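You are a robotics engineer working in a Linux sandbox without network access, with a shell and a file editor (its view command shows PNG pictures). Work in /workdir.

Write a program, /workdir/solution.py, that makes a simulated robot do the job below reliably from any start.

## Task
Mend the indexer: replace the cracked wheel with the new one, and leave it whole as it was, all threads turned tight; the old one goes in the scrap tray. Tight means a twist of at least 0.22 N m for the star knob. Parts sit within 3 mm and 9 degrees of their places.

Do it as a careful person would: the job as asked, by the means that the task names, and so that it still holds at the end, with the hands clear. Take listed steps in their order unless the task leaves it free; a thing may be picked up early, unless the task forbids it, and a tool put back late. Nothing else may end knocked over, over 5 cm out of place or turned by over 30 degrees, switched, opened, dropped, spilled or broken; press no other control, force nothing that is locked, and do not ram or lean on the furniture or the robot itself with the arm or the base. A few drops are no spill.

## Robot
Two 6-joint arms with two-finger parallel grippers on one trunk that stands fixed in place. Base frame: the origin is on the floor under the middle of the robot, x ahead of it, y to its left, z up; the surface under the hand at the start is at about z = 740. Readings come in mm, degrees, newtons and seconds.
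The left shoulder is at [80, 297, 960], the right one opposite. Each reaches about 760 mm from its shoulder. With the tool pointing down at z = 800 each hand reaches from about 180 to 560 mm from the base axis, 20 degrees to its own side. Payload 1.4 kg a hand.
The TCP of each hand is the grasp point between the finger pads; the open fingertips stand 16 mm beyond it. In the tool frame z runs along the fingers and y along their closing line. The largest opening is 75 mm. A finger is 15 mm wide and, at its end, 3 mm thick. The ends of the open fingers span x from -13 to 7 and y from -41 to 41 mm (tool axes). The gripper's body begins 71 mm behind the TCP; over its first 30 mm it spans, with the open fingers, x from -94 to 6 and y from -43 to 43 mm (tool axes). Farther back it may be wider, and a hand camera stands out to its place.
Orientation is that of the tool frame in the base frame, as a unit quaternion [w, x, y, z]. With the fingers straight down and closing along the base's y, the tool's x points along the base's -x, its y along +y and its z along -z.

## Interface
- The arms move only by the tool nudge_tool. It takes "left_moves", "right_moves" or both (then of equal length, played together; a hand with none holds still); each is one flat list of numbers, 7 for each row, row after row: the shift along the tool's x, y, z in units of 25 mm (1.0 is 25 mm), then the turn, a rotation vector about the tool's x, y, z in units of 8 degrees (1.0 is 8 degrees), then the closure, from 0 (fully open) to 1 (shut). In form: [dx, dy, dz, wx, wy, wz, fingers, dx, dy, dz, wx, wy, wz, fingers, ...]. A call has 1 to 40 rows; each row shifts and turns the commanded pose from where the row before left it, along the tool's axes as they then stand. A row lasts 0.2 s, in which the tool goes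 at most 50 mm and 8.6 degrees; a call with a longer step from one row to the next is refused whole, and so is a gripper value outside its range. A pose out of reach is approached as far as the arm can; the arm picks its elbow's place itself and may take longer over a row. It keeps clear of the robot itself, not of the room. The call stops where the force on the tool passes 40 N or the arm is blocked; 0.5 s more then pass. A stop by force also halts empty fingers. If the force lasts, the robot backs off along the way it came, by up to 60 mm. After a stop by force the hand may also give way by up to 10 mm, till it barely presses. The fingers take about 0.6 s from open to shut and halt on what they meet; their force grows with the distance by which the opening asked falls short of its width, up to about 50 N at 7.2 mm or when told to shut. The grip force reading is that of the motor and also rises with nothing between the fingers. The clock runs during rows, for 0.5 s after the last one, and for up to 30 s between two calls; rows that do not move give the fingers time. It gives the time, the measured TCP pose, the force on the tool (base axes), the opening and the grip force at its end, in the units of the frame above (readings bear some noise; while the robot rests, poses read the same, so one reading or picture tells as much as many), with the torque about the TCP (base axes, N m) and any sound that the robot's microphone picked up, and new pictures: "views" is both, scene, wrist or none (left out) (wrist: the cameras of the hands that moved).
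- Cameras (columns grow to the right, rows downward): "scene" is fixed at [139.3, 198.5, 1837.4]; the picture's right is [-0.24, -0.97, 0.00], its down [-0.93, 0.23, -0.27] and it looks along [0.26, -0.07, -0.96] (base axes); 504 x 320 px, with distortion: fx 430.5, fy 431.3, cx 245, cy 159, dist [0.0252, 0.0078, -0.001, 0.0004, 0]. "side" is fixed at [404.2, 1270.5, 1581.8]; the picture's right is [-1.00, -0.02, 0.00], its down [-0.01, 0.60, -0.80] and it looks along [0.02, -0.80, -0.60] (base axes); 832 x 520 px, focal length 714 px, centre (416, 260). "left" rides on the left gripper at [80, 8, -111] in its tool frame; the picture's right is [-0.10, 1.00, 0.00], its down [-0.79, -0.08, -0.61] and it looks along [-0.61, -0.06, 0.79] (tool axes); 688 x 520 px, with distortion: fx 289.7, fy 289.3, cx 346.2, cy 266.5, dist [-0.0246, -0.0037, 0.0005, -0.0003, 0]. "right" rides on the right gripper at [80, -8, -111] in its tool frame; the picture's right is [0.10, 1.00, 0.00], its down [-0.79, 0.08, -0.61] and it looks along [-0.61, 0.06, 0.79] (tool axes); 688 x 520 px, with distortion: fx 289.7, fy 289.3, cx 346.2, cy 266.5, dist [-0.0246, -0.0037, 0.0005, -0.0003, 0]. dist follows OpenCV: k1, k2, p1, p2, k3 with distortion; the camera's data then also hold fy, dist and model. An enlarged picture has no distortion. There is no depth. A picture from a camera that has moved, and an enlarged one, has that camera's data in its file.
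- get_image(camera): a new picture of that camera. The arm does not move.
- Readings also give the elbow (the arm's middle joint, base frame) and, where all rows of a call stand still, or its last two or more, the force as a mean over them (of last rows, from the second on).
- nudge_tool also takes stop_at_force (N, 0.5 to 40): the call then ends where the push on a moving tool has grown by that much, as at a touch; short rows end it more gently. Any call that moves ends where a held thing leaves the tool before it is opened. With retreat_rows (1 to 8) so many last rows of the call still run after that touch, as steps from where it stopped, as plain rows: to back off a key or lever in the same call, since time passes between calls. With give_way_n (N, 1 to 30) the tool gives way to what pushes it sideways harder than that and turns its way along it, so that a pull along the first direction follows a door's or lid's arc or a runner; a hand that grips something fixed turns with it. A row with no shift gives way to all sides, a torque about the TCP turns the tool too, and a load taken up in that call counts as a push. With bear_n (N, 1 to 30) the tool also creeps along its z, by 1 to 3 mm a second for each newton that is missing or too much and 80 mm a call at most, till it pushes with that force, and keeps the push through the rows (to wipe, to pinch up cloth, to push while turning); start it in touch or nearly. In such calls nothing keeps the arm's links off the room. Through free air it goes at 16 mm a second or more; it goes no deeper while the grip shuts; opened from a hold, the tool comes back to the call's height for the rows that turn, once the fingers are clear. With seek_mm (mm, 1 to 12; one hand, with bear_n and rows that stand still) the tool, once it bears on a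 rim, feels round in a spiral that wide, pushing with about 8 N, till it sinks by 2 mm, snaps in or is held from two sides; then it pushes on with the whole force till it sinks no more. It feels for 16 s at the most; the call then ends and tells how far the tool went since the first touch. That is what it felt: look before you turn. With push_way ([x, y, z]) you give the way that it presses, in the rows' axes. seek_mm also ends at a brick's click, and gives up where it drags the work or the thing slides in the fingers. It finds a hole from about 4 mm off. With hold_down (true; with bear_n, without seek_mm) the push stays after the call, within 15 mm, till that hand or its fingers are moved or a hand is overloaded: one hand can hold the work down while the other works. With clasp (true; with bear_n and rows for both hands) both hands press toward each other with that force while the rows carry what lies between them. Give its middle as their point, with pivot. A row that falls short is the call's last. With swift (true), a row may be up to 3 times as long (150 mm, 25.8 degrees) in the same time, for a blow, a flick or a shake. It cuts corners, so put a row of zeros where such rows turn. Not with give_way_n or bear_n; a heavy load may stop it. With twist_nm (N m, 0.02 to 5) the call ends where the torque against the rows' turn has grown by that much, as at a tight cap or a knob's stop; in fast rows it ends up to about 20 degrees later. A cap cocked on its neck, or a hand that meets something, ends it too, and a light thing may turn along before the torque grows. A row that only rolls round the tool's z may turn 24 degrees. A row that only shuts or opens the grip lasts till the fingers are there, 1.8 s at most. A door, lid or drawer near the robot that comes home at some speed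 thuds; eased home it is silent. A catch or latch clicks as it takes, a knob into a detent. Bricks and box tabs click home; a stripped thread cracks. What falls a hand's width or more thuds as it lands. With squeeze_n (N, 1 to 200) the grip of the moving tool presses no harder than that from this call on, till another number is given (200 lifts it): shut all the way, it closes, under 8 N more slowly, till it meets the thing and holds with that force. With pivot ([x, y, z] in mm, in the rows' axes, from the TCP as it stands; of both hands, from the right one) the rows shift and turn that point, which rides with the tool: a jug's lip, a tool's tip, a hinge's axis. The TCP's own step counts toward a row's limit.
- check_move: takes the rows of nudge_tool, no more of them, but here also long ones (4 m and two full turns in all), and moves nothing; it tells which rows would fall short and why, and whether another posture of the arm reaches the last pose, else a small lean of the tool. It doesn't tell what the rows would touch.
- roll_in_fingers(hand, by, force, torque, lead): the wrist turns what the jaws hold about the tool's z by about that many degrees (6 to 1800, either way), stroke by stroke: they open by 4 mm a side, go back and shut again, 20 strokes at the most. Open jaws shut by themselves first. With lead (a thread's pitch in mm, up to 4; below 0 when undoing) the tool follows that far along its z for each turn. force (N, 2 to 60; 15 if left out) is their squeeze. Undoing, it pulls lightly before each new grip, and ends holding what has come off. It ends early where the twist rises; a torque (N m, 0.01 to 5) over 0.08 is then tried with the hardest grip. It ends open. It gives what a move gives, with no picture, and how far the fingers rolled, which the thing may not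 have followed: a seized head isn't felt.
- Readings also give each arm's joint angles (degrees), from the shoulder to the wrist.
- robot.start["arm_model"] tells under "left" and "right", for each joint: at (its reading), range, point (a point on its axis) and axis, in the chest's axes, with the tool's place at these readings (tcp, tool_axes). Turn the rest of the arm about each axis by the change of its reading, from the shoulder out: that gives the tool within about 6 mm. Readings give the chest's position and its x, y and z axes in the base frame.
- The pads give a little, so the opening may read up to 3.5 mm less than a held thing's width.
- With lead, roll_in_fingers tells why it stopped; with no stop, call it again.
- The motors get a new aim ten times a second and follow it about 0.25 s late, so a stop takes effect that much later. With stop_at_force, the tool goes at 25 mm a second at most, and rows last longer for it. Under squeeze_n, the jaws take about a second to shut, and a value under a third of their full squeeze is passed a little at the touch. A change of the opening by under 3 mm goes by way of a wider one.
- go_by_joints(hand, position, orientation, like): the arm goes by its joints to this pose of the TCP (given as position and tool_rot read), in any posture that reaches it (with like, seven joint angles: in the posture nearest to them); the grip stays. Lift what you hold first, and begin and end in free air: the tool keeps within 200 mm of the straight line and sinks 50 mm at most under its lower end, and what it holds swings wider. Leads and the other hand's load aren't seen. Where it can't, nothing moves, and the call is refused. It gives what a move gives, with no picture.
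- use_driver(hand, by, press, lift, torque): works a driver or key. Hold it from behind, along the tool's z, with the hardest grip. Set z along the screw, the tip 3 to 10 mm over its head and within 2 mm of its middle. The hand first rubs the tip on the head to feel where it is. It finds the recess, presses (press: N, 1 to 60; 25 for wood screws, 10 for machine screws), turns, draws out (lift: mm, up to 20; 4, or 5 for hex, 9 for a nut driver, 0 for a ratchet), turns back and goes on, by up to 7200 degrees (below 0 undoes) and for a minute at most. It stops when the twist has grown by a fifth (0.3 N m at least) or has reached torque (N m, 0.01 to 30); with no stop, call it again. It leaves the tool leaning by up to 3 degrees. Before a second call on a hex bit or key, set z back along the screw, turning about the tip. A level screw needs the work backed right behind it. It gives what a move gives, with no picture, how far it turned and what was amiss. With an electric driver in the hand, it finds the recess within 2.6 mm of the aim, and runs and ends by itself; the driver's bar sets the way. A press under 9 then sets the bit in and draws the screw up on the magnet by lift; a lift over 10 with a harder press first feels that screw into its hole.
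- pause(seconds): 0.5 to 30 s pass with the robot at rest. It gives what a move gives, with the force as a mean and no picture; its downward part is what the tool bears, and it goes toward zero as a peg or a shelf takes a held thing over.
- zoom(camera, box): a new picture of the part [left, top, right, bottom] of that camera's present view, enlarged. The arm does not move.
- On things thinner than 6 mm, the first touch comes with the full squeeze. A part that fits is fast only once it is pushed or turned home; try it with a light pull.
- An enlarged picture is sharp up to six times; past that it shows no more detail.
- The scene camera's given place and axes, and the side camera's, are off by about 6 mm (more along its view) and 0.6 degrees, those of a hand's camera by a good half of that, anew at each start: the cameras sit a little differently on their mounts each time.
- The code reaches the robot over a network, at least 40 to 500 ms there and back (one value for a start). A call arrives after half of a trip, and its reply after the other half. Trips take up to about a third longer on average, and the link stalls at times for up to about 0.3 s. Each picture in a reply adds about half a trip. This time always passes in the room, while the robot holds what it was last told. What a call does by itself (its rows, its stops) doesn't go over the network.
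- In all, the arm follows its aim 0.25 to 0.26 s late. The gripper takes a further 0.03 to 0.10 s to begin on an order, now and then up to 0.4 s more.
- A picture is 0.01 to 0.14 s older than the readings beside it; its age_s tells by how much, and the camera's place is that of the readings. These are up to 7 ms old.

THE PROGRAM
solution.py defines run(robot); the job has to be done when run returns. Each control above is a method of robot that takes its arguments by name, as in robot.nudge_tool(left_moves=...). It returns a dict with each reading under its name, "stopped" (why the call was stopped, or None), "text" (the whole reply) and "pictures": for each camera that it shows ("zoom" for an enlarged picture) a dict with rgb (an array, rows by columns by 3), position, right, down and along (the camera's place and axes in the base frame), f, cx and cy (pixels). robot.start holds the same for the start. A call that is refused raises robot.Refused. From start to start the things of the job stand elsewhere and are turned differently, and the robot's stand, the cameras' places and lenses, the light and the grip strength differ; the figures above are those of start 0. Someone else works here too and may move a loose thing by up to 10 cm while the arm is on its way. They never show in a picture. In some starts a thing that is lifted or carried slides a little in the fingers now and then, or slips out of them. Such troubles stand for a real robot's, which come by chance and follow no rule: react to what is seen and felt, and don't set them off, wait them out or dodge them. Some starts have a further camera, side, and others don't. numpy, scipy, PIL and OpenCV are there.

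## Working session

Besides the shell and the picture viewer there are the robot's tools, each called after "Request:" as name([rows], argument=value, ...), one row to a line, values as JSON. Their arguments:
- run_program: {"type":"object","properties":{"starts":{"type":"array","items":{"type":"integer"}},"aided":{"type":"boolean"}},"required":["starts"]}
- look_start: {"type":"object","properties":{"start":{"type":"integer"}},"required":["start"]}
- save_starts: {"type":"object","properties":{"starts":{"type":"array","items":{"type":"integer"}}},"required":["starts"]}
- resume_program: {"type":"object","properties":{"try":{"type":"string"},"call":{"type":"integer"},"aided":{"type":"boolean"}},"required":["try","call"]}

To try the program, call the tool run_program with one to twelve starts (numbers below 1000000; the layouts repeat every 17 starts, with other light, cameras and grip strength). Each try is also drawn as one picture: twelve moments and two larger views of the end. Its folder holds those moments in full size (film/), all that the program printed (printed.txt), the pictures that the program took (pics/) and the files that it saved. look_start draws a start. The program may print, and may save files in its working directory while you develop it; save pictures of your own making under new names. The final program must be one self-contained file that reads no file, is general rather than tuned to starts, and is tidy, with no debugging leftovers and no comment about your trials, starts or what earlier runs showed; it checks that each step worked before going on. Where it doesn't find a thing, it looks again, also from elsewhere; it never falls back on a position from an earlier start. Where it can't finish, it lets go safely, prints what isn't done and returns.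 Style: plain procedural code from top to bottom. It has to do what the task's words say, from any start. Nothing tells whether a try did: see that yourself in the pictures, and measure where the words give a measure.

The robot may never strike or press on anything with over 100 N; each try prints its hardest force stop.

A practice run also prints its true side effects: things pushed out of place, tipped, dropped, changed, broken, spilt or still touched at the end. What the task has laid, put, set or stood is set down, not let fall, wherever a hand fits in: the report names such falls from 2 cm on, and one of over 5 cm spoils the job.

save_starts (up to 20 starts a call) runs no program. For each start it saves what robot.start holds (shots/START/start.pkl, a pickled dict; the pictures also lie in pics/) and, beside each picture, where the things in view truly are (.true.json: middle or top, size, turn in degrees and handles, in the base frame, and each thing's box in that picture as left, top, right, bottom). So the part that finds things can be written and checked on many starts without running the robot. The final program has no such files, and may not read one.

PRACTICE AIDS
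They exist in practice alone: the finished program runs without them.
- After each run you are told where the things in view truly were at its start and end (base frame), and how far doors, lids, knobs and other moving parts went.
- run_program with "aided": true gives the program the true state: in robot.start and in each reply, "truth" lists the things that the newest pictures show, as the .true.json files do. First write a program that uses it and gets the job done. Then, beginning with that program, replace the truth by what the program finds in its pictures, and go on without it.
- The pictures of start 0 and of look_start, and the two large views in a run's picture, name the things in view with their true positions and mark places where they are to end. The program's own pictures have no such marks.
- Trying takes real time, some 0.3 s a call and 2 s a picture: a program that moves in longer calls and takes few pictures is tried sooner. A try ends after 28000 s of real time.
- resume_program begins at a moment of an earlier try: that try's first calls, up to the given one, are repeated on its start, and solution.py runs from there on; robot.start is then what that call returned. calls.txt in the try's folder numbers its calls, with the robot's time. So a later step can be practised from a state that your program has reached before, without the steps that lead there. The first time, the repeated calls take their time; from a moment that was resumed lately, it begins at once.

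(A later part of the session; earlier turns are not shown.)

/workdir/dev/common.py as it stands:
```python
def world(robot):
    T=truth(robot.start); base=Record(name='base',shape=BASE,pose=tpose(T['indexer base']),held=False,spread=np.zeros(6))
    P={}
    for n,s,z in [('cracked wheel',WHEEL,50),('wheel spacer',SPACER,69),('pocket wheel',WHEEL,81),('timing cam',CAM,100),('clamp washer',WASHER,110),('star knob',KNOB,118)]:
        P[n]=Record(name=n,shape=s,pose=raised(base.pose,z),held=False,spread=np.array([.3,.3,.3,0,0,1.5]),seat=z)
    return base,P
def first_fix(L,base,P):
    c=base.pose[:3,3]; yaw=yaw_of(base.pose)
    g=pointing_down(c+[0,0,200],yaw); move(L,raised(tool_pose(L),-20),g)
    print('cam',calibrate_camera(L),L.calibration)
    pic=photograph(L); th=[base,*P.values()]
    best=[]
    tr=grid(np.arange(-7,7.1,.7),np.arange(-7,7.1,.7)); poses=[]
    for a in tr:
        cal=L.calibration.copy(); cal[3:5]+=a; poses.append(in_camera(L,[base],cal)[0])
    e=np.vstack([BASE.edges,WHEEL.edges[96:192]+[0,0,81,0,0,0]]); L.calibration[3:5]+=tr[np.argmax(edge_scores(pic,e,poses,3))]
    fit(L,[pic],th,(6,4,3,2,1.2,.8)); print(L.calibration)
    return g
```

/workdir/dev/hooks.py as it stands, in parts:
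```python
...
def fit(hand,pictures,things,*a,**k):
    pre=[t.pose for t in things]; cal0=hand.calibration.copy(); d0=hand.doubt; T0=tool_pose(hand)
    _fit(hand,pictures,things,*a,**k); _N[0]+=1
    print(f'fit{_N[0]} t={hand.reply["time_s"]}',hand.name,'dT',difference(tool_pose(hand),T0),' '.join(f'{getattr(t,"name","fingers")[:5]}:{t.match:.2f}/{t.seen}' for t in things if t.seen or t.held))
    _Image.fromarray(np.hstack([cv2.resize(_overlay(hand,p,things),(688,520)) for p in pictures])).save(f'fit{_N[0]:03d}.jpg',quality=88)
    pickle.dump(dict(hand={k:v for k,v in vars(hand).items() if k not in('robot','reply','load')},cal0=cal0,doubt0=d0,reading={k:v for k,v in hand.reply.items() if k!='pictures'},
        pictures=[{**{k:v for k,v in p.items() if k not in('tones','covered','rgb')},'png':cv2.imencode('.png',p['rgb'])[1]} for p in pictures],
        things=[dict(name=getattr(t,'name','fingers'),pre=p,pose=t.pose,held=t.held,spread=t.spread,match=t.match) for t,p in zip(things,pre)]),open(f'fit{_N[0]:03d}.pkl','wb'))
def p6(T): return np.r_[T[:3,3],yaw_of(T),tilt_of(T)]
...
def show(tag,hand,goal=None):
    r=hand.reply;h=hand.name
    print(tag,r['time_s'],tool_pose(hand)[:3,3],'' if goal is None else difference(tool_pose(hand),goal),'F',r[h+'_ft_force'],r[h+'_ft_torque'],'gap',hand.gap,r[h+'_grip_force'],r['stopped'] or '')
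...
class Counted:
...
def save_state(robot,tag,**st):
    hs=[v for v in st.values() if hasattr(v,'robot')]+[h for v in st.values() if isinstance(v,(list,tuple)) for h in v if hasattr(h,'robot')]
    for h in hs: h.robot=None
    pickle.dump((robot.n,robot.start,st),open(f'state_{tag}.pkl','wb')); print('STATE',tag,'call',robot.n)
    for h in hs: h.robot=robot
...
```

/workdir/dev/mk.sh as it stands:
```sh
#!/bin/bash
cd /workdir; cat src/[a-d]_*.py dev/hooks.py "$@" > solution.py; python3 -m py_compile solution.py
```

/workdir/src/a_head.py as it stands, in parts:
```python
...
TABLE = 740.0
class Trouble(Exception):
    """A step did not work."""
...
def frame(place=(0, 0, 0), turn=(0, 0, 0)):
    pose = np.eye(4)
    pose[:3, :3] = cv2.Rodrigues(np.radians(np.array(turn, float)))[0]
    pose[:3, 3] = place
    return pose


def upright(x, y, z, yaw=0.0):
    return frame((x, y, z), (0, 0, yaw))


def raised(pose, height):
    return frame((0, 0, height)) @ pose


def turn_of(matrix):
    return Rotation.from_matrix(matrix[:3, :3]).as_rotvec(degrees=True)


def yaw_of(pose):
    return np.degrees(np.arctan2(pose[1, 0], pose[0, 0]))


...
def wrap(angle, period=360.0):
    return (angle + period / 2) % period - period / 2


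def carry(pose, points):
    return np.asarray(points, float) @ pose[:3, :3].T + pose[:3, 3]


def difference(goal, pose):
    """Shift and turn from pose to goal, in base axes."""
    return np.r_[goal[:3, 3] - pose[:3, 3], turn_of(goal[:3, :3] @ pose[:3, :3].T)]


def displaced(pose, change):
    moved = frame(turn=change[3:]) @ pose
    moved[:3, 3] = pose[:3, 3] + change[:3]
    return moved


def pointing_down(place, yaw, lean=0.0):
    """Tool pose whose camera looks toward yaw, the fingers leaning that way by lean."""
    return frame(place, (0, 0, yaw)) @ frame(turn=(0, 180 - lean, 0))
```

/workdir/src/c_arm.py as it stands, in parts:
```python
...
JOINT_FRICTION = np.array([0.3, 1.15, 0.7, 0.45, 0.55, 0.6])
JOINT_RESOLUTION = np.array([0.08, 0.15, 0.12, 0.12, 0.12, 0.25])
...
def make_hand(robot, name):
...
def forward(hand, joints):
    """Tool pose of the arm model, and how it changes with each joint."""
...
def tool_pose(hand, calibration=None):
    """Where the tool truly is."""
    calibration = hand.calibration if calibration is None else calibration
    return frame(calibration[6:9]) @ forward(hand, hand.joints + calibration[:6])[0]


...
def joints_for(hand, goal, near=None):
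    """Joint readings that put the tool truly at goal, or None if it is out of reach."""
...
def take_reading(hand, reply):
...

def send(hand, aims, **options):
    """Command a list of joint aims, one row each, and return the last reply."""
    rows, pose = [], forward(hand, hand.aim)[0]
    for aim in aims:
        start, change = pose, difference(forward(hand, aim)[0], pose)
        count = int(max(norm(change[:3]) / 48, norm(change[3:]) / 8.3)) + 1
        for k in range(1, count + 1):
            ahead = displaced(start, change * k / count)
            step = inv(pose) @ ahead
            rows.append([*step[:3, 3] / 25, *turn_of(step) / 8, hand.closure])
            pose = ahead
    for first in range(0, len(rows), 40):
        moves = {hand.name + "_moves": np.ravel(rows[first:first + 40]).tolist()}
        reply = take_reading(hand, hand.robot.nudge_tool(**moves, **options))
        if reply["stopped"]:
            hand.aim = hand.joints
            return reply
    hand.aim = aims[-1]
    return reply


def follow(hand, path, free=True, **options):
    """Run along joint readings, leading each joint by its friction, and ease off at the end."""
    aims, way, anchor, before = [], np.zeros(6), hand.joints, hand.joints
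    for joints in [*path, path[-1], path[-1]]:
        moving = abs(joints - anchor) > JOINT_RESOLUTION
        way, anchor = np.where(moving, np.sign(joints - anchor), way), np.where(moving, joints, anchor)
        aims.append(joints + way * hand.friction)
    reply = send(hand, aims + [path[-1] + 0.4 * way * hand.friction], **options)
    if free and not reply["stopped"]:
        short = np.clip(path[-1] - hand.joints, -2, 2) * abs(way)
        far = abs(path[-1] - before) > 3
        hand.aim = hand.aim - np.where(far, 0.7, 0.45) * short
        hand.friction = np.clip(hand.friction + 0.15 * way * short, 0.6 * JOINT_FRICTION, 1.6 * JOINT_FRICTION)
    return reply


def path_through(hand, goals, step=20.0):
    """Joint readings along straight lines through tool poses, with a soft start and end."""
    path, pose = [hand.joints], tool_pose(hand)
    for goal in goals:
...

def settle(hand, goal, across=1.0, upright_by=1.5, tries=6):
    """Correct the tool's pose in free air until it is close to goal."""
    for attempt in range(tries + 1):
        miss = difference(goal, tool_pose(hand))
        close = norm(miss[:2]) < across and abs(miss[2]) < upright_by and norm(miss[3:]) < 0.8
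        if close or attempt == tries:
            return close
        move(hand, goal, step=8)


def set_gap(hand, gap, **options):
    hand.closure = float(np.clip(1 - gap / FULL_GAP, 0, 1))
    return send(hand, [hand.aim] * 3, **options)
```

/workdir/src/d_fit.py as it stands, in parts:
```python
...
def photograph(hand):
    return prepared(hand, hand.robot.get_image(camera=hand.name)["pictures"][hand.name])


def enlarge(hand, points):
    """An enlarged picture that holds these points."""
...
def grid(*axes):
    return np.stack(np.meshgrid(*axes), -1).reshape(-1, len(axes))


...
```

Request:
run_program(starts=[0], aided=true)

```text
start 0: the program ran to its end; ended at 339 s after 103 calls; force stops 0; side effects: sw knob is still touched; picture: runs/009_start0/film.png
truly, at the start (base frame, mm): indexer base middle [424.0, 162.0, 806.0], turned -104.0 degrees; new wheel middle [401.0, 530.0, 753.0], turned -135.0 degrees; pocket wheel middle [424.0, 162.0, 830.0], turned -104.0 degrees; timing cam middle [424.0, 162.0, 845.0], turned -104.0 degrees; clamp washer middle [424.0, 162.0, 854.0], turned -104.0 degrees; star knob middle [424.0, 162.0, 867.0], turned -104.0 degrees; cracked wheel middle [424.0, 162.0, 799.0], turned -104.0 degrees; scrap tray top [449.0, -80.0, 744.0], turned -88.0 degrees; scrap tray middle [449.0, -80.0, 754.0], turned -88.0 degrees; spares tray middle [426.0, 502.0, 745.0], turned -100.0 degrees
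truly, at the end (base frame, mm): indexer base middle [424.0, 162.0, 806.0], turned -104.0 degrees; new wheel middle [401.0, 530.0, 753.0], turned -135.0 degrees; pocket wheel middle [424.0, 162.0, 830.0], turned -103.0 degrees; timing cam middle [424.0, 162.0, 845.0], turned -102.0 degrees; clamp washer middle [424.0, 162.0, 854.0], turned -102.0 degrees; star knob middle [423.0, 162.0, 903.0], turned 60.0 degrees; cracked wheel middle [424.0, 162.0, 799.0], turned -104.0 degrees; scrap tray top [449.0, -80.0, 744.0], turned -88.0 degrees; scrap tray middle [449.0, -80.0, 754.0], turned -88.0 degrees; indexer leaflet middle [717.0, 188.0, 873.0], turned -108.0 degrees; spares tray middle [426.0, 502.0, 745.0], turned -100.0 degrees
  0.04] F [1.7, -0.2, 0.5] [-0.03, 0.15, 0.04] gap 39.5 27.9 
turned 205.2 [423.22 159.2  880.  ] [-0.78 -2.8   0.02 -0.25 -0.16 -0.68] F [2.5, -1.5, -0.3] [0.15, 0.22, -0.07] gap 39.8 28.1 
pull 206.7 [422.53 158.21 880.32]  F [1.9, -0.3, -4.9] [-0.06, 0.1, 0.0] gap 39.8 28.1 
grip8 221.4 [424.83 162.14 880.37] [ 0.83  0.14  0.39 -0.11 -0.2   0.05] F [-0.2, -0.1, 0.6] [0.0, 0.17, 0.01] gap 39.7 27.6 
turned 230.2 [424.02 161.   881.83] [ 0.02 -1.    1.85  0.28 -0.47 -0.53] F [4.4, -1.7, 0.7] [0.22, 0.27, -0.06] gap 39.0 27.5 
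pull 231.7 [422.74 160.52 882.28]  F [-3.1, -0.6, -7.3] [0.02, 0.12, 0.05] gap 39.0 27.7 
grip9 246.6 [424.24 161.65 879.39] [ 0.24 -0.35 -0.59  0.05 -0.23  0.05] F [4.7, -1.6, 0.3] [0.11, 0.11, -0.01] gap 39.2 27.9 
turned 255.3 [423.69 160.18 880.01] [-0.31 -1.82  0.03 -0.34 -0.05 -1.09] F [4.4, -2.3, 0.1] [-0.02, -0.18, -0.06] gap 39.6 27.2 
pull 256.8 [422.8  159.5  880.45]  F [-0.1, -0.5, -4.7] [-0.07, -0.1, -0.01] gap 39.6 27.6 
fit7 t=259.7 left dT [ 0.43  0.18 -0.05  0.   -0.06  0.12] base:0.90/45 crack:0.91/72 pocke:0.82/99 timin:0.90/46 clamp:1.00/28 star :0.90/114
KNOB 9 [  0.25   0.1  123.96 -12.29   0.35]
grip10 274.7 [424.48 162.18 883.35] [ 0.48  0.18  1.39 -0.23 -0.49  0.01] F [0.3, 0.3, 1.2] [0.0, 0.09, 0.04] gap 39.0 28.4 
turned 283.4 [424.16 160.27 883.79] [ 0.16 -1.73  1.84 -0.1  -0.23 -0.89] F [3.1, -1.2, 2.0] [0.16, 0.06, -0.07] gap 39.0 27.7 
pull 284.9 [422.79 159.08 884.43]  F [-1.5, 0.3, -5.5] [-0.01, 0.1, 0.0] gap 39.0 28.6 
grip11 299.9 [423.96 162.   881.  ] [-0.04 -0.   -0.95  0.08  0.04  0.  ] F [-3.4, 2.3, -0.8] [0.02, -0.07, 0.0] gap 38.6 28.9 
turned 308.5 [423.74 159.77 882.08] [-0.26 -2.23  0.13 -0.31  0.04 -0.72] F [1.4, 0.4, -1.6] [-0.11, -0.03, -0.08] gap 38.6 29.3 
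pull 310.1 [422.75 159.76 882.63]  F [-0.8, 0.4, -5.7] [-0.21, -0.05, 0.0] gap 38.6 28.6 
grip12 325.4 [424.26 161.1  881.46] [ 0.26 -0.9  -0.49 -0.1  -0.1  -0.15] F [1.2, -0.2, -0.1] [-0.04, 0.09, -0.01] gap 38.8 29.1 
turned 334.0 [424.52 160.68 882.1 ] [ 0.52 -1.32  0.15  0.11  0.07 -0.57] F [3.0, -1.1, -0.2] [0.01, -0.03, -0.03] gap 38.8 29.2 
pull 335.6 [423.66 160.08 886.56]  F [1.1, -0.8, -1.8] [0.03, -0.03, -0.01] gap 38.8 28.9 
STATE off call 100
lifted 337.7 [422.54 159.34 910.23]  F [-1.6, 0.9, -2.1] [-0.01, -0.05, -0.06] gap 38.8 29.1 
fit8 t=337.7 left dT [-0.02  0.45  0.13 -0.18  0.11 -0.14] base:0.83/162 crack:0.82/119 pocke:0.79/203 timin:0.85/94 clamp:0.79/81 star :0.56/112
[ 422.71  161.17  894.6  -106.41    1.17]
```

```bash
cd /workdir; head -24 runs/009_start0/printed.txt | cut -c1-190; grep KNOB runs/009_start0/printed.txt
```

```text
fit1 t=6.0 left dT [0. 0. 0. 0. 0. 0.] finge:0.97/70
cam True [ 0.    0.    0.    0.    0.    0.    0.    0.    0.    2.64 -1.62  0.21 -0.13  0.01  0.09]
fit2 t=6.0 left dT [ 3.95 -1.81 -2.46  0.04  1.02 -0.07] base:0.88/120 crack:0.73/61 pocke:0.77/116 timin:0.85/40 clamp:0.70/7 star :0.97/122
[-0.18  1.54 -1.61  2.39  1.68 -0.27  1.78 -0.76  0.76  2.62 -1.29  0.14 -0.01  0.03  0.15]
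fit3 t=10.0 left dT [-0.35  0.87 -0.79  0.12  0.12 -0.01] base:0.89/113 crack:0.74/61 pocke:0.76/109 timin:0.76/37 clamp:0.67/8 star :0.98/123
grip0 16.8 [423.98 162.12 875.79] [-0.02  0.12 -0.21  0.12 -0.16 -0.21] F [2.5, -2.2, 4.0] [0.09, -0.07, 0.0] gap 39.8 27.9 
turned 25.4 [424.01 166.21 876.68] [ 0.01  4.21  0.68  0.18 -0.35 -0.94] F [2.5, 0.2, 0.0] [-0.11, -0.43, -0.08] gap 39.8 27.8 
pull 27.0 [423.1  167.01 877.04]  F [-2.2, 0.3, -5.9] [-0.19, -0.32, 0.06] gap 39.8 27.3 
fit4 t=29.5 left dT [ 0.45 -1.36  0.46  0.02  0.2  -0.23] base:0.70/40 crack:0.33/26 pocke:0.37/46 timin:0.43/22 clamp:0.50/11 star :0.74/93
KNOB 0 [ -0.21  -0.33 120.88 179.45   0.63]
grip1 42.9 [424.39 162.17 878.59] [ 0.39  0.17 -0.28 -0.16 -0.09  0.15] F [0.9, 1.0, -0.4] [-0.07, 0.06, 0.03] gap 39.7 27.9 
turned 51.7 [424.49 163.66 878.83] [ 0.49  1.66 -0.04  0.21 -0.16 -0.92] F [2.2, -0.4, 1.1] [-0.04, -0.25, -0.08] gap 39.7 28.0 
pull 53.3 [423.09 163.66 879.39]  F [-3.0, -0.6, -5.5] [-0.06, -0.07, 0.09] gap 39.7 28.1 
grip2 68.0 [424.59 161.87 877.59] [ 0.59 -0.13 -1.29 -0.07 -0.01 -0.18] F [3.5, -0.4, -1.0] [0.01, 0.14, -0.02] gap 39.8 27.2 
turned 76.6 [423.62 162.17 877.81] [-0.38  0.17 -1.07  0.06 -0.16 -0.5 ] F [2.4, -1.3, -0.4] [-0.08, -0.11, -0.02] gap 39.8 27.8 
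pull 78.2 [422.72 161.97 878.26]  F [0.5, 0.5, -5.7] [-0.18, 0.0, -0.04] gap 39.8 28.1 
grip3 92.9 [424.42 162.16 880.02] [ 0.42  0.16  1.14  0.06 -0.36  0.14] F [2.9, -2.3, 0.0] [0.04, 0.07, 0.02] gap 39.6 26.2 
turned 101.6 [424.11 163.17 880.36] [ 0.11  1.17  1.48  0.38 -0.19 -0.51] F [1.0, 0.1, -1.8] [-0.01, -0.06, -0.07] gap 40.0 26.8 
pull 103.1 [423.22 163.37 880.7 ]  F [-1.9, 0.3, -6.0] [-0.16, -0.1, 0.0] gap 40.0 26.3 
fit5 t=105.6 left dT [ 0.16 -1.3  -0.62 -0.35  0.14  0.1 ] base:0.94/49 crack:0.91/74 pocke:0.81/100 timin:0.88/45 clamp:1.00/19 star :0.91/115
KNOB 3 [  0.01  -0.05 119.96  -3.56   0.08]
grip4 120.3 [424.32 161.84 877.94] [ 0.32 -0.16 -0.02  0.05 -0.34 -0.09] F [-3.7, 1.6, -0.2] [-0.02, 0.1, -0.02] gap 39.7 28.1 
turned 128.9 [423.89 160.76 879.2 ] [-0.11 -1.24  1.24 -0.39 -0.08 -0.65] F [0.8, 0.0, -1.4] [-0.02, -0.09, -0.08] gap 39.6 28.3 
pull 130.5 [422.79 160.86 879.55]  F [-2.8, 0.3, -7.3] [-0.13, -0.03, -0.01] gap 39.6 27.8 
KNOB 0 [ -0.21  -0.33 120.88 179.45   0.63]
KNOB 3 [  0.01  -0.05 119.96  -3.56   0.08]
KNOB 6 [  0.16   0.06 121.98 174.15   0.24]
KNOB 9 [  0.25   0.1  123.96 -12.29   0.35]
```

```bash
cd /workdir; python3 - <<'E'
import re
s=open('src/c_arm.py').read()
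a=s.index('def send('); b=s.index('def settle(')
s=s[:a]+'''def send(hand, aims, **options):
    """Command a list of joint aims, one row each, and return the last reply."""
    rows, pose, scale = [], forward(hand, hand.aim)[0], 3 if options.get("swift") else 1
    for aim in aims:
        start, change = pose, difference(forward(hand, aim)[0], pose)
        count = int(max(norm(change[:3]) / 48, norm(change[3:]) / 8.3) / scale) + 1
        for k in range(1, count + 1):
            ahead = displaced(start, change * k / count)
            step = inv(pose) @ ahead
            rows.append(np.round([*step[:3, 3] / 25, *turn_of(step) / 8, hand.closure], 5))
            pose = ahead
    for first in range(0, len(rows), 40):
        moves = {hand.name + "_moves": np.ravel(rows[first:first + 40]).tolist()}
        reply = take_reading(hand, hand.robot.nudge_tool(**moves, **options))
        if reply["stopped"]:
            hand.aim = hand.joints
            return reply
    hand.aim = aims[-1]
    return reply


def follow(hand, path, free=True, **options):
    """Run along joint readings, leading each joint by its friction; in free air, learn from the miss."""
    aims, way, anchor, before = [], np.zeros(6), hand.joints, hand.joints
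    for joints in [*path, path[-1]]:
        moving = abs(joints - anchor) > JOINT_RESOLUTION
        way, anchor = np.where(moving, np.sign(joints - anchor), way), np.where(moving, joints, anchor)
        aims.append(joints + way * hand.friction)
    reply = send(hand, aims, **options)
    if free and not reply["stopped"]:
        short = np.clip(path[-1] - hand.joints, -2, 2) * abs(way)
        hand.aim = hand.aim - np.where(abs(path[-1] - before) > 3, 0.7, 0.45) * short
        hand.friction = np.clip(hand.friction + 0.15 * way * short, 0.6 * JOINT_FRICTION, 1.6 * JOINT_FRICTION)
    return reply


def path_through(hand, goals, step=30.0, turn=7.0):
    """Joint readings along straight lines through tool poses, with a soft start and end."""
    poses = [tool_pose(hand), *goals]
    changes = [difference(b, a) for a, b in zip(poses, goals)]
    marks = np.cumsum([0] + [max(norm(c[:3]) / step, norm(c[3:]) / turn, 1e-6) for c in changes])
    count = int(marks[-1] * 1.15) + 1
    path = [hand.joints]
    for k in np.arange(1, count + 1) / count:
        at = marks[-1] * (k - np.sin(2 * np.pi * k) * min(0.1, 0.4 / count))
        leg = min(np.searchsorted(marks, at), len(goals)) - 1
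        pose = displaced(poses[leg], changes[leg] * (at - marks[leg]) / (marks[leg + 1] - marks[leg]))
        joints = joints_for(hand, pose, path[-1])
        if joints is None:
            raise Trouble(f"the {hand.name} hand cannot reach {pose[:3, 3].round()}")
        path.append(joints)
    return path[1:]


def move(hand, *goals, step=30.0, turn=7.0, free=True, **options):
    if turn > 8:
        options["swift"] = True
    return follow(hand, path_through(hand, goals, step, turn), free, **options)


'''+s[b:]
s=s.replace("return send(hand, [hand.aim] * 3, **options)","return send(hand, [hand.aim], **options)")
open('src/c_arm.py','w').write(s)
E
cat > dev/e7.py <<'E'
WID={'star knob':39,'clamp washer':32,'timing cam':48,'pocket wheel':32,'wheel spacer':29,'cracked wheel':32}
TIP={'star knob':5,'clamp washer':2,'timing cam':1,'pocket wheel':9.5,'wheel spacer':3,'cracked wheel':9.5}
def around(part,r): return carry(part.pose if not part.held else _T@part.pose,grid([-r,r],[-r,r],[0,part.shape.height]))
def look_held(L,k,th):
    k.spread=np.array([1.5,1,1.5,2,2,4]); r=k.shape.radius+12
    fit(L,[enlarge(L,carry(tool_pose(L)@k.pose,grid([-r,r],[-r,r],[0,k.shape.height]))),photograph(L)],th); print('held',p6(tool_pose(L)@k.pose),'in tool',k.pose[:3,3])
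def park(L,k,th,xy):
    T=tool_pose(L); k.held=True; k.pose=inv(T)@k.pose
    g=raised(T,890-(T@k.pose)[2,3]); move(L,g,step=8,free=False); show('lifted',L,g)
    look_held(L,k,th)
    yaw=yaw_of(g@frame(turn=(0,180,0))); b=np.degrees(np.arctan2(xy[1]-300,xy[0]-60))-50
    g=pointing_down([*xy,g[2,3]],b); h=T[2,3]-(T@k.pose)[2,3]; low=pointing_down([*xy,TABLE+h],b)
    move(L,g,raised(low,12)); look_held(L,k,th)
    move(L,raised(low,-6),step=5,free=False); show('set',L,low); print('bottom',(tool_pose(L)@k.pose)[2,3])
    send(L,[L.joints]); set_gap(L,WID[k.name]+18); T=tool_pose(L)@k.pose; k.held=False; k.pose=upright(*T[:2,3],TABLE,yaw_of(T)); k.spread=np.array([2,2,0,0,0,4])
    move(L,raised(low,35)); r=k.shape.radius+12
    fit(L,[enlarge(L,around(k,r)),photograph(L)],th); print('parked',p6(k.pose)); k.spread=np.array([.3,.3,0,0,0,1])
    move(L,g)
def run(robot):
    robot=Counted(robot)
    L=make_hand(robot,'left'); base,P=world(robot); g=first_fix(L,base,P); th=[base,*P.values()]
    k=P['star knob']; yaw=yaw_of(base.pose); c=base.pose[:3,3]
    def at(z,yaw): return pointing_down(c+[0,0,z],yaw)
    bearing=np.degrees(np.arctan2(c[1]-300,c[0]-60)); y0=bearing-90; y0+=wrap(yaw-y0,60)
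    g=at(160,y0); move(L,g); fit(L,[photograph(L)],th); set_gap(L,56)
    z=118+5+13; move(L,at(z,y0),step=8)
    for i in range(16):
        g=at(z,y0); set_gap(L,0,squeeze_n=30); show(f'grip{i}',L,g)
        z+=.62
        move(L,*[at(z,y0+60*j) for j in (1,2,3)],turn=18,free=False); show('turned',L,at(z,y0+180))
        if i>9:
            z1=tool_pose(L)[2,3]; move(L,raised(tool_pose(L),7),free=False); up=tool_pose(L)[2,3]-z1; print('up',up)
            if up>3: break
            send(L,[L.joints])
        set_gap(L,56)
        move(L,*[at(z,y0+60*j) for j in (2,1,0)],turn=20)
    T=tool_pose(L); k.pose=upright(*T[:3,3]-[0,0,18],yaw_of(T))
    save_state(robot,'off',L=L,base=base,P=P)
    park(L,k,th,(300,330))
    for n,xy in [('clamp washer',(370,330)),('timing cam',(450,345)),('pocket wheel',(270,450)),('wheel spacer',(530,330)),('cracked wheel',(265,20))]:
        k=P[n]; g=at(k.seat+TIP[n]+13,yaw+(0 if n=='timing cam' else 15)); move(L,at(165,yaw+15),at(155,yaw+15)); set_gap(L,WID[n]+18)
        move(L,raised(g,15),step=12); fit(L,[enlarge(L,carry(base.pose,grid([-45,45],[-45,45],[60,140]))),photograph(L)],th)
        move(L,g,step=6); print(settle(L,g,1.3,1.2)); show(n,L,g); set_gap(L,0,squeeze_n=30); show('shut',L,g)
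        park(L,k,th,xy)
    save_state(robot,'bare',L=L,base=base,P=P)
    for y,zz,lean in [(yaw,170,0),(yaw+70,170,0),(yaw+140,170,0),(yaw+180,165,0),(yaw+85,150,25)]:
        move(L,pointing_down(c+[0,0,zz],y,lean)); fit(L,[enlarge(L,carry(base.pose,grid([-25,25],[-25,25],[40,135]))),photograph(L)],th)
    g=pointing_down([330,270,770],0); move(L,at(170,0),raised(g,130),g); fit(L,[photograph(L)],th)
    for gap in (40,0):
        set_gap(L,gap); move(L,raised(g,-25),step=4,free=False); show('touch',L); fit(L,[photograph(L)],th); show('touch',L); move(L,g)
    move(L,raised(g,150))
E
dev/mk.sh dev/common.py dev/e7.py
```

```text
(no output)
```

Request:
run_program(starts=[0], aided=true)

```text
start 0: the program ran to its end; ended at 354 s after 210 calls; force stops 0; side effects: none; picture: runs/010_start0/film.png
truly, at the start (base frame, mm): indexer base middle [424.0, 162.0, 806.0], turned -104.0 degrees; new wheel middle [401.0, 530.0, 753.0], turned -135.0 degrees; pocket wheel middle [424.0, 162.0, 830.0], turned -104.0 degrees; timing cam middle [424.0, 162.0, 845.0], turned -104.0 degrees; clamp washer middle [424.0, 162.0, 854.0], turned -104.0 degrees; star knob middle [424.0, 162.0, 867.0], turned -104.0 degrees; cracked wheel middle [424.0, 162.0, 799.0], turned -104.0 degrees; scrap tray top [449.0, -80.0, 744.0], turned -88.0 degrees; scrap tray middle [449.0, -80.0, 754.0], turned -88.0 degrees; spares tray middle [426.0, 502.0, 745.0], turned -100.0 degrees
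truly, at the end (base frame, mm): indexer base middle [424.0, 162.0, 806.0], turned -104.0 degrees; new wheel middle [401.0, 530.0, 753.0], turned -135.0 degrees; pocket wheel middle [272.0, 442.0, 749.0], turned -29.0 degrees; timing cam middle [454.0, 339.0, 745.0], turned -43.0 degrees; clamp washer middle [366.0, 324.0, 744.0], turned -59.0 degrees; star knob middle [301.0, 327.0, 750.0], turned -85.0 degrees; cracked wheel middle [268.0, 27.0, 749.0], turned -119.0 degrees; scrap tray top [449.0, -80.0, 744.0], turned -88.0 degrees; scrap tray middle [449.0, -80.0, 754.0], turned -88.0 degrees; spares tray middle [426.0, 502.0, 745.0], turned -100.0 degrees; indexer leaflet middle [717.0, 188.0, 873.0], turned -108.0 degrees
.26/41 timin:0.71/64 clamp:0.16/5
parked [528.75 325.92 740.   -61.65   0.  ]
fit23 t=284.9 left dT [-0.72 -0.73 -0.83  0.07  0.07 -0.16] base:0.92/150 crack:0.77/252
True
cracked wheel 290.1 [425.06 162.06 813.17] [ 1.06  0.06  0.67 -0.08 -0.13 -0.  ] F [2.5, -2.4, 2.5] [-0.02, 0.04, -0.01] gap 50.2 0.1 
shut 291.7 [425.45 162.15 813.13] [ 1.45  0.15  0.63 -0.16 -0.37 -0.  ] F [1.5, -1.4, 3.3] [-0.01, 0.08, -0.03] gap 32.6 29.7 
lifted 295.7 [425.48 161.99 909.27] [ 0.02 -0.16 -3.5  -0.    0.16 -0.  ] F [-0.2, -0.9, -2.8] [-0.05, -0.04, -0.02] gap 32.6 29.0 
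fit24 t=295.7 left dT [-0.64  0.28 -0.81  0.08  0.13 -0.06] base:0.83/139 crack:0.83/272
held [ 424.63  162.64  886.07 -104.45    0.14] in tool [ 0.41 -0.23 22.38]
fit25 t=300.8 left dT [ 0.02  0.15 -0.02  0.01  0.01  0.01] base:0.11/2 crack:0.81/269
held [ 263.66   22.6   750.69 -119.01    0.51] in tool [ 0.31 -0.18 22.45]
set 303.9 [265.08  20.43 762.41] [ 0.08  0.43  0.03  0.43 -0.02 -0.31] F [-2.7, 4.9, 7.1] [-0.2, -0.01, -0.06] gap 32.6 29.2 
bottom 739.9671807577984
fit26 t=307.4 left dT [-0.46  0.31 -1.65  0.2   0.09 -0.04] base:0.11/2 crack:0.79/313
parked [ 266.03   20.92  740.   -119.04    0.  ]
STATE bare call 184
fit27 t=313.6 left dT [ 1.1  -0.01  2.   -0.14 -0.33  0.03] base:0.90/156 crack:0.29/13 star :0.54/15
fit28 t=318.1 left dT [-0.29 -0.11  1.02 -0.06 -0.06 -0.01] base:0.53/85 crack:0.13/29 wheel:0.38/30 timin:0.38/30
fit29 t=323.1 left dT [-0.76 -0.51 -0.93 -0.07  0.13  0.15] base:0.53/89 pocke:0.21/22 timin:0.45/46 clamp:0.85/63 star :0.64/86
fit30 t=326.9 left dT [ 0.55 -0.52  0.04  0.05  0.02  0.12] base:0.57/104 wheel:0.36/20 pocke:0.34/57 timin:0.44/40 clamp:0.91/30 star :0.54/73
fit31 t=332.8 left dT [-0.58  1.45 -1.64  0.12  0.26  0.11] base:0.84/135 crack:0.05/1 wheel:0.67/53 timin:0.17/10
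fit32 t=338.7 left dT [-0.48 -0.61 -0.13 -0.03  0.03  0.01] base:0.35/19 pocke:0.50/15 clamp:0.26/10 star :0.19/25
touch 343.3 [330.64 269.72 751.51]  F [-1.1, -0.3, 9.7] [0.15, 0.14, 0.01] gap 39.7 0.0 
fit33 t=343.3 left dT [-0.24  0.02 -0.04 -0.    0.02  0.02] base:0.22/11 pocke:0.47/9 clamp:0.33/13 star :0.22/29
touch 343.3 [330.39 269.74 751.47]  F [-1.1, -0.3, 9.7] [0.15, 0.14, 0.01] gap 39.7 0.0 
touch 349.8 [326.32 270.34 751.08]  F [-2.6, 0.0, 9.8] [0.03, 0.02, 0.01] gap 0.0 38.8 
fit34 t=349.8 left dT [-0.23  0.22  0.07  0.01  0.02  0.03] base:0.21/8 pocke:0.05/1 clamp:0.15/11 star :0.21/27
touch 349.8 [326.09 270.56 751.15]  F [-2.6, 0.0, 9.8] [0.03, 0.02, 0.01] gap 0.0 38.8
```

```bash
cd /workdir; grep -v '^fit' runs/010_start0/printed.txt | cut -c1-150 | sed -n '3,10p;25,90p'
```

```text
grip0 13.9 [425.49 162.36 874.  ] [ 1.49  0.36 -2.   -0.08 -0.43 -0.03] F [-1.9, 0.4, 2.4] [-0.06, -0.14, -0.01] gap 39.7 28.0 
turned 17.3 [425.44 165.94 875.49] [ 1.44  3.94 -1.13  0.04 -0.29 -1.43] F [3.2, 1.0, 0.6] [-0.19, -0.46, -0.1] gap 39.7 28.4 
grip1 23.4 [425.67 162.17 875.71] [ 1.67  0.17 -0.91 -0.14 -0.16 -0.35] F [4.6, -1.8, -0.4] [0.0, -0.04, 0.03] gap 39.6 28.0 
turned 26.8 [424.9  164.97 875.84] [ 0.9   2.97 -1.4   0.65 -0.69 -2.08] F [4.5, 0.2, 0.4] [-0.17, -0.39, -0.09] gap 39.6 28.1 
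grip2 32.7 [425.52 161.74 876.18] [ 1.52 -0.26 -1.06 -0.28 -0.53 -1.74] F [7.8, -2.9, 0.2] [0.28, 0.38, 0.1] gap 40.0 27.5 
turned 36.2 [425.14 164.96 876.53] [ 1.14  2.96 -1.33  0.21 -0.14 -2.33] F [4.7, -0.2, 0.4] [-0.23, -0.43, -0.09] gap 39.8 27.1 
grip3 42.3 [425.5  161.46 878.01] [ 1.5  -0.54  0.15 -0.24 -0.22 -1.17] F [5.6, -1.9, 0.2] [-0.01, -0.03, 0.04] gap 39.4 26.7 
turned 45.7 [425.18 165.47 877.97] [ 1.18  3.47 -0.51  0.81 -0.71 -2.01] F [4.1, -0.8, 0.0] [-0.11, -0.35, -0.06] gap 39.1 26.3 
up 0.25853359599750547
grip11 119.8 [425.5  161.06 882.86] [ 1.5  -0.94  0.04 -0.07 -0.25 -1.01] F [4.3, -1.4, 0.4] [-0.05, 0.02, 0.05] gap 39.6 28.1 
turned 123.2 [424.95 164.77 882.8 ] [ 0.95  2.77 -0.64  0.38 -0.16 -2.33] F [3.5, -0.1, 0.2] [-0.26, -0.43, -0.11] gap 39.6 27.6 
up 0.5628232384223111
grip12 131.1 [425.12 160.25 883.15] [ 1.12 -1.75 -0.29 -0.25 -0.39 -1.17] F [5.7, -1.0, -0.8] [0.0, 0.07, 0.07] gap 39.0 28.1 
turned 134.6 [425.72 165.97 883.93] [ 1.72  3.97 -0.13  0.71 -0.2  -1.67] F [4.8, 0.3, 0.6] [-0.05, -0.01, -0.05] gap 38.9 27.3 
up 5.3745400587565655
STATE off call 62
lifted 137.3 [425.94 166.91 907.04] [-0.03  0.22 -0.96  0.13 -0.17 -0.51] F [-0.4, 0.6, -2.2] [-0.02, -0.02, 0.06] gap 38.9 27.1 
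held [ 425.76  166.03  888.25 -105.28    1.97] in tool [ 0.69 -0.17 17.32]
held [299.   332.7  751.78 138.75   1.3 ] in tool [ 0.86 -0.27 17.05]
set 148.3 [302.25 330.62 755.45] [ 2.25  0.62 -1.88  0.62 -0.09  0.05] F [-0.8, 0.9, 6.9] [-0.06, 0.13, -0.07] gap 38.9 27.3 
bottom 738.402157973145
parked [302.73 331.11 740.   148.96   0.  ]
True
clamp washer 168.4 [423.83 161.27 865.61] [-0.17 -0.73  0.61 -0.19 -0.   -0.2 ] F [1.7, -0.7, 1.3] [0.0, 0.02, -0.02] gap 49.8 0.0 
shut 170.1 [423.54 161.36 865.41] [-0.46 -0.64  0.41 -0.19 -0.   -0.2 ] F [1.5, -0.5, 1.2] [-0.03, 0.0, -0.04] gap 30.2 28.8 
lifted 172.3 [422.21 162.66 899.99] [-1.33  1.3  -5.48  0.39  0.9   0.07] F [-0.3, -0.3, -3.5] [0.05, -0.08, 0.01] gap 30.2 29.1 
held [ 421.88  162.74  882.94 -104.02    2.27] in tool [ 0.49 -0.02 16.3 ]
held [364.5  329.64 750.15 -59.36   2.79] in tool [ 0.4  -0.15 16.47]
set 180.3 [366.24 328.71 753.03] [-3.76 -1.29 -3.27  0.02  0.81  0.1 ] F [-4.0, -1.3, 4.8] [0.07, 0.03, 0.03] gap 30.2 29.0 
bottom 736.5663279324768
parked [366.98 329.14 740.   -59.47   0.  ]
True
timing cam 197.9 [424.41 162.57 854.84] [ 0.41  0.57  0.84 -0.02 -0.02 -0.1 ] F [-5.2, 4.5, 0.1] [-0.02, 0.01, -0.02] gap 66.1 0.1 
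shut 199.4 [424.61 162.37 854.83] [ 0.61  0.37  0.83 -0.01 -0.02 -0.1 ] F [-2.8, 1.8, -0.1] [0.0, 0.03, 0.03] gap 47.7 26.7 
lifted 201.9 [425.22 163.69 903.58] [ 0.61  1.32 -1.22  0.2   0.31  0.08] F [-0.4, 0.1, -3.0] [-0.02, -0.04, 0.04] gap 47.7 26.1 
held [ 424.18  162.62  888.13 -103.98    0.73] in tool [-0.69 -0.1  15.34]
held [453.47 344.18 751.59 -43.25   0.93] in tool [-0.86 -0.11 15.69]
set 211.3 [451.9  345.17 752.27] [ 1.9   0.17 -3.07  0.2   0.18 -0.01] F [2.6, 0.5, 5.3] [0.02, 0.0, 0.03] gap 47.7 26.3 
bottom 736.5787395632823
parked [453.87 344.87 740.   -43.5    0.  ]
True
pocket wheel 227.9 [424.27 162.11 843.54] [ 0.27  0.11  0.04  0.09  0.05 -0.19] F [-6.5, 2.8, -0.6] [-0.01, 0.01, 0.0] gap 50.6 0.1 
shut 229.5 [423.97 162.21 843.76] [-0.03  0.21  0.26  0.17  0.13 -0.27] F [-5.5, 2.4, -0.9] [0.03, 0.04, 0.02] gap 32.7 26.2 
lifted 232.5 [422.01 163.2  907.47] [-1.96  0.99 -4.98  0.24  0.57 -0.01] F [-0.6, 0.6, -3.2] [-0.02, -0.02, 0.0] gap 32.7 26.0 
held [ 421.82  163.44  884.32 -104.29    0.89] in tool [-0.54 -0.06 22.67]
held [267.25 448.62 749.47 -29.29   0.79] in tool [-0.49 -0.09 22.58]
set 241.7 [268.75 450.49 762.98] [-1.25  0.49  0.3   0.19  0.36  0.13] F [0.4, -1.4, 8.5] [0.24, 0.08, 0.04] gap 32.7 26.3 
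bottom 740.3877672044033
parked [271.02 449.72 740.   -29.85   0.  ]
True
wheel spacer 258.1 [424.58 161.81 824.68] [ 0.58 -0.19 -0.32  0.05  0.15 -0.06] F [1.0, -0.2, 2.9] [-0.03, 0.06, 0.02] gap 46.6 0.1 
shut 259.9 [424.48 162.5  823.66] [ 0.48  0.5  -1.34  0.05 -0.01 -0.06] F [-1.1, 0.7, 2.2] [-0.03, 0.04, 0.0] gap 27.0 29.5 
lifted 263.3 [424.17 161.68 902.4 ] [-0.31 -0.82 -2.31  0.16  0.32 -0.09] F [-0.5, -0.2, -2.4] [0.01, -0.05, -0.05] gap 27.0 29.0 
held [ 424.64  161.59  886.29 -104.14    1.37] in tool [ 0.49 -0.13 15.73]
held [527.6  331.85 750.92 -61.13   1.77] in tool [ 0.5  -0.13 15.82]
set 271.7 [529.69 328.56 753.66] [-0.31 -1.44 -2.06  0.05  0.15 -0.08] F [-9.5, 0.3, 3.6] [0.03, -0.03, 0.02] gap 27.0 28.8 
bottom 737.845498613954
parked [528.75 325.92 740.   -61.65   0.  ]
True
cracked wheel 290.1 [425.06 162.06 813.17] [ 1.06  0.06  0.67 -0.08 -0.13 -0.  ] F [2.5, -2.4, 2.5] [-0.02, 0.04, -0.01] gap 50.2 0.1 
shut 291.7 [425.45 162.15 813.13] [ 1.45  0.15  0.63 -0.16 -0.37 -0.  ] F [1.5, -1.4, 3.3] [-0.01, 0.08, -0.03] gap 32.6 29.7 
lifted 295.7 [425.48 161.99 909.27] [ 0.02 -0.16 -3.5  -0.    0.16 -0.  ] F [-0.2, -0.9, -2.8] [-0.05, -0.04, -0.02] gap 32.6 29.0 
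held [ 424.63  162.64  886.07 -104.45    0.14] in tool [ 0.41 -0.23 22.38]
held [ 263.66   22.6   750.69 -119.01    0.51] in tool [ 0.31 -0.18 22.45]
set 303.9 [265.08  20.43 762.41] [ 0.08  0.43  0.03  0.43 -0.02 -0.31] F [-2.7, 4.9, 7.1] [-0.2, -0.01, -0.06] gap 32.6 29.2 
bottom 739.9671807577984
parked [ 266.03   20.92  740.   -119.04    0.  ]
STATE bare call 184
touch 343.3 [330.64 269.72 751.51]  F [-1.1, -0.3, 9.7] [0.15, 0.14, 0.01] gap 39.7 0.0 
touch 343.3 [330.39 269.74 751.47]  F [-1.1, -0.3, 9.7] [0.15, 0.14, 0.01] gap 39.7 0.0 
touch 349.8 [326.32 270.34 751.08]  F [-2.6, 0.0, 9.8] [0.03, 0.02, 0.01] gap 0.0 38.8 
touch 349.8 [326.09 270.56 751.15]  F [-2.6, 0.0, 9.8] [0.03, 0.02, 0.01] gap 0.0 38.8 
```

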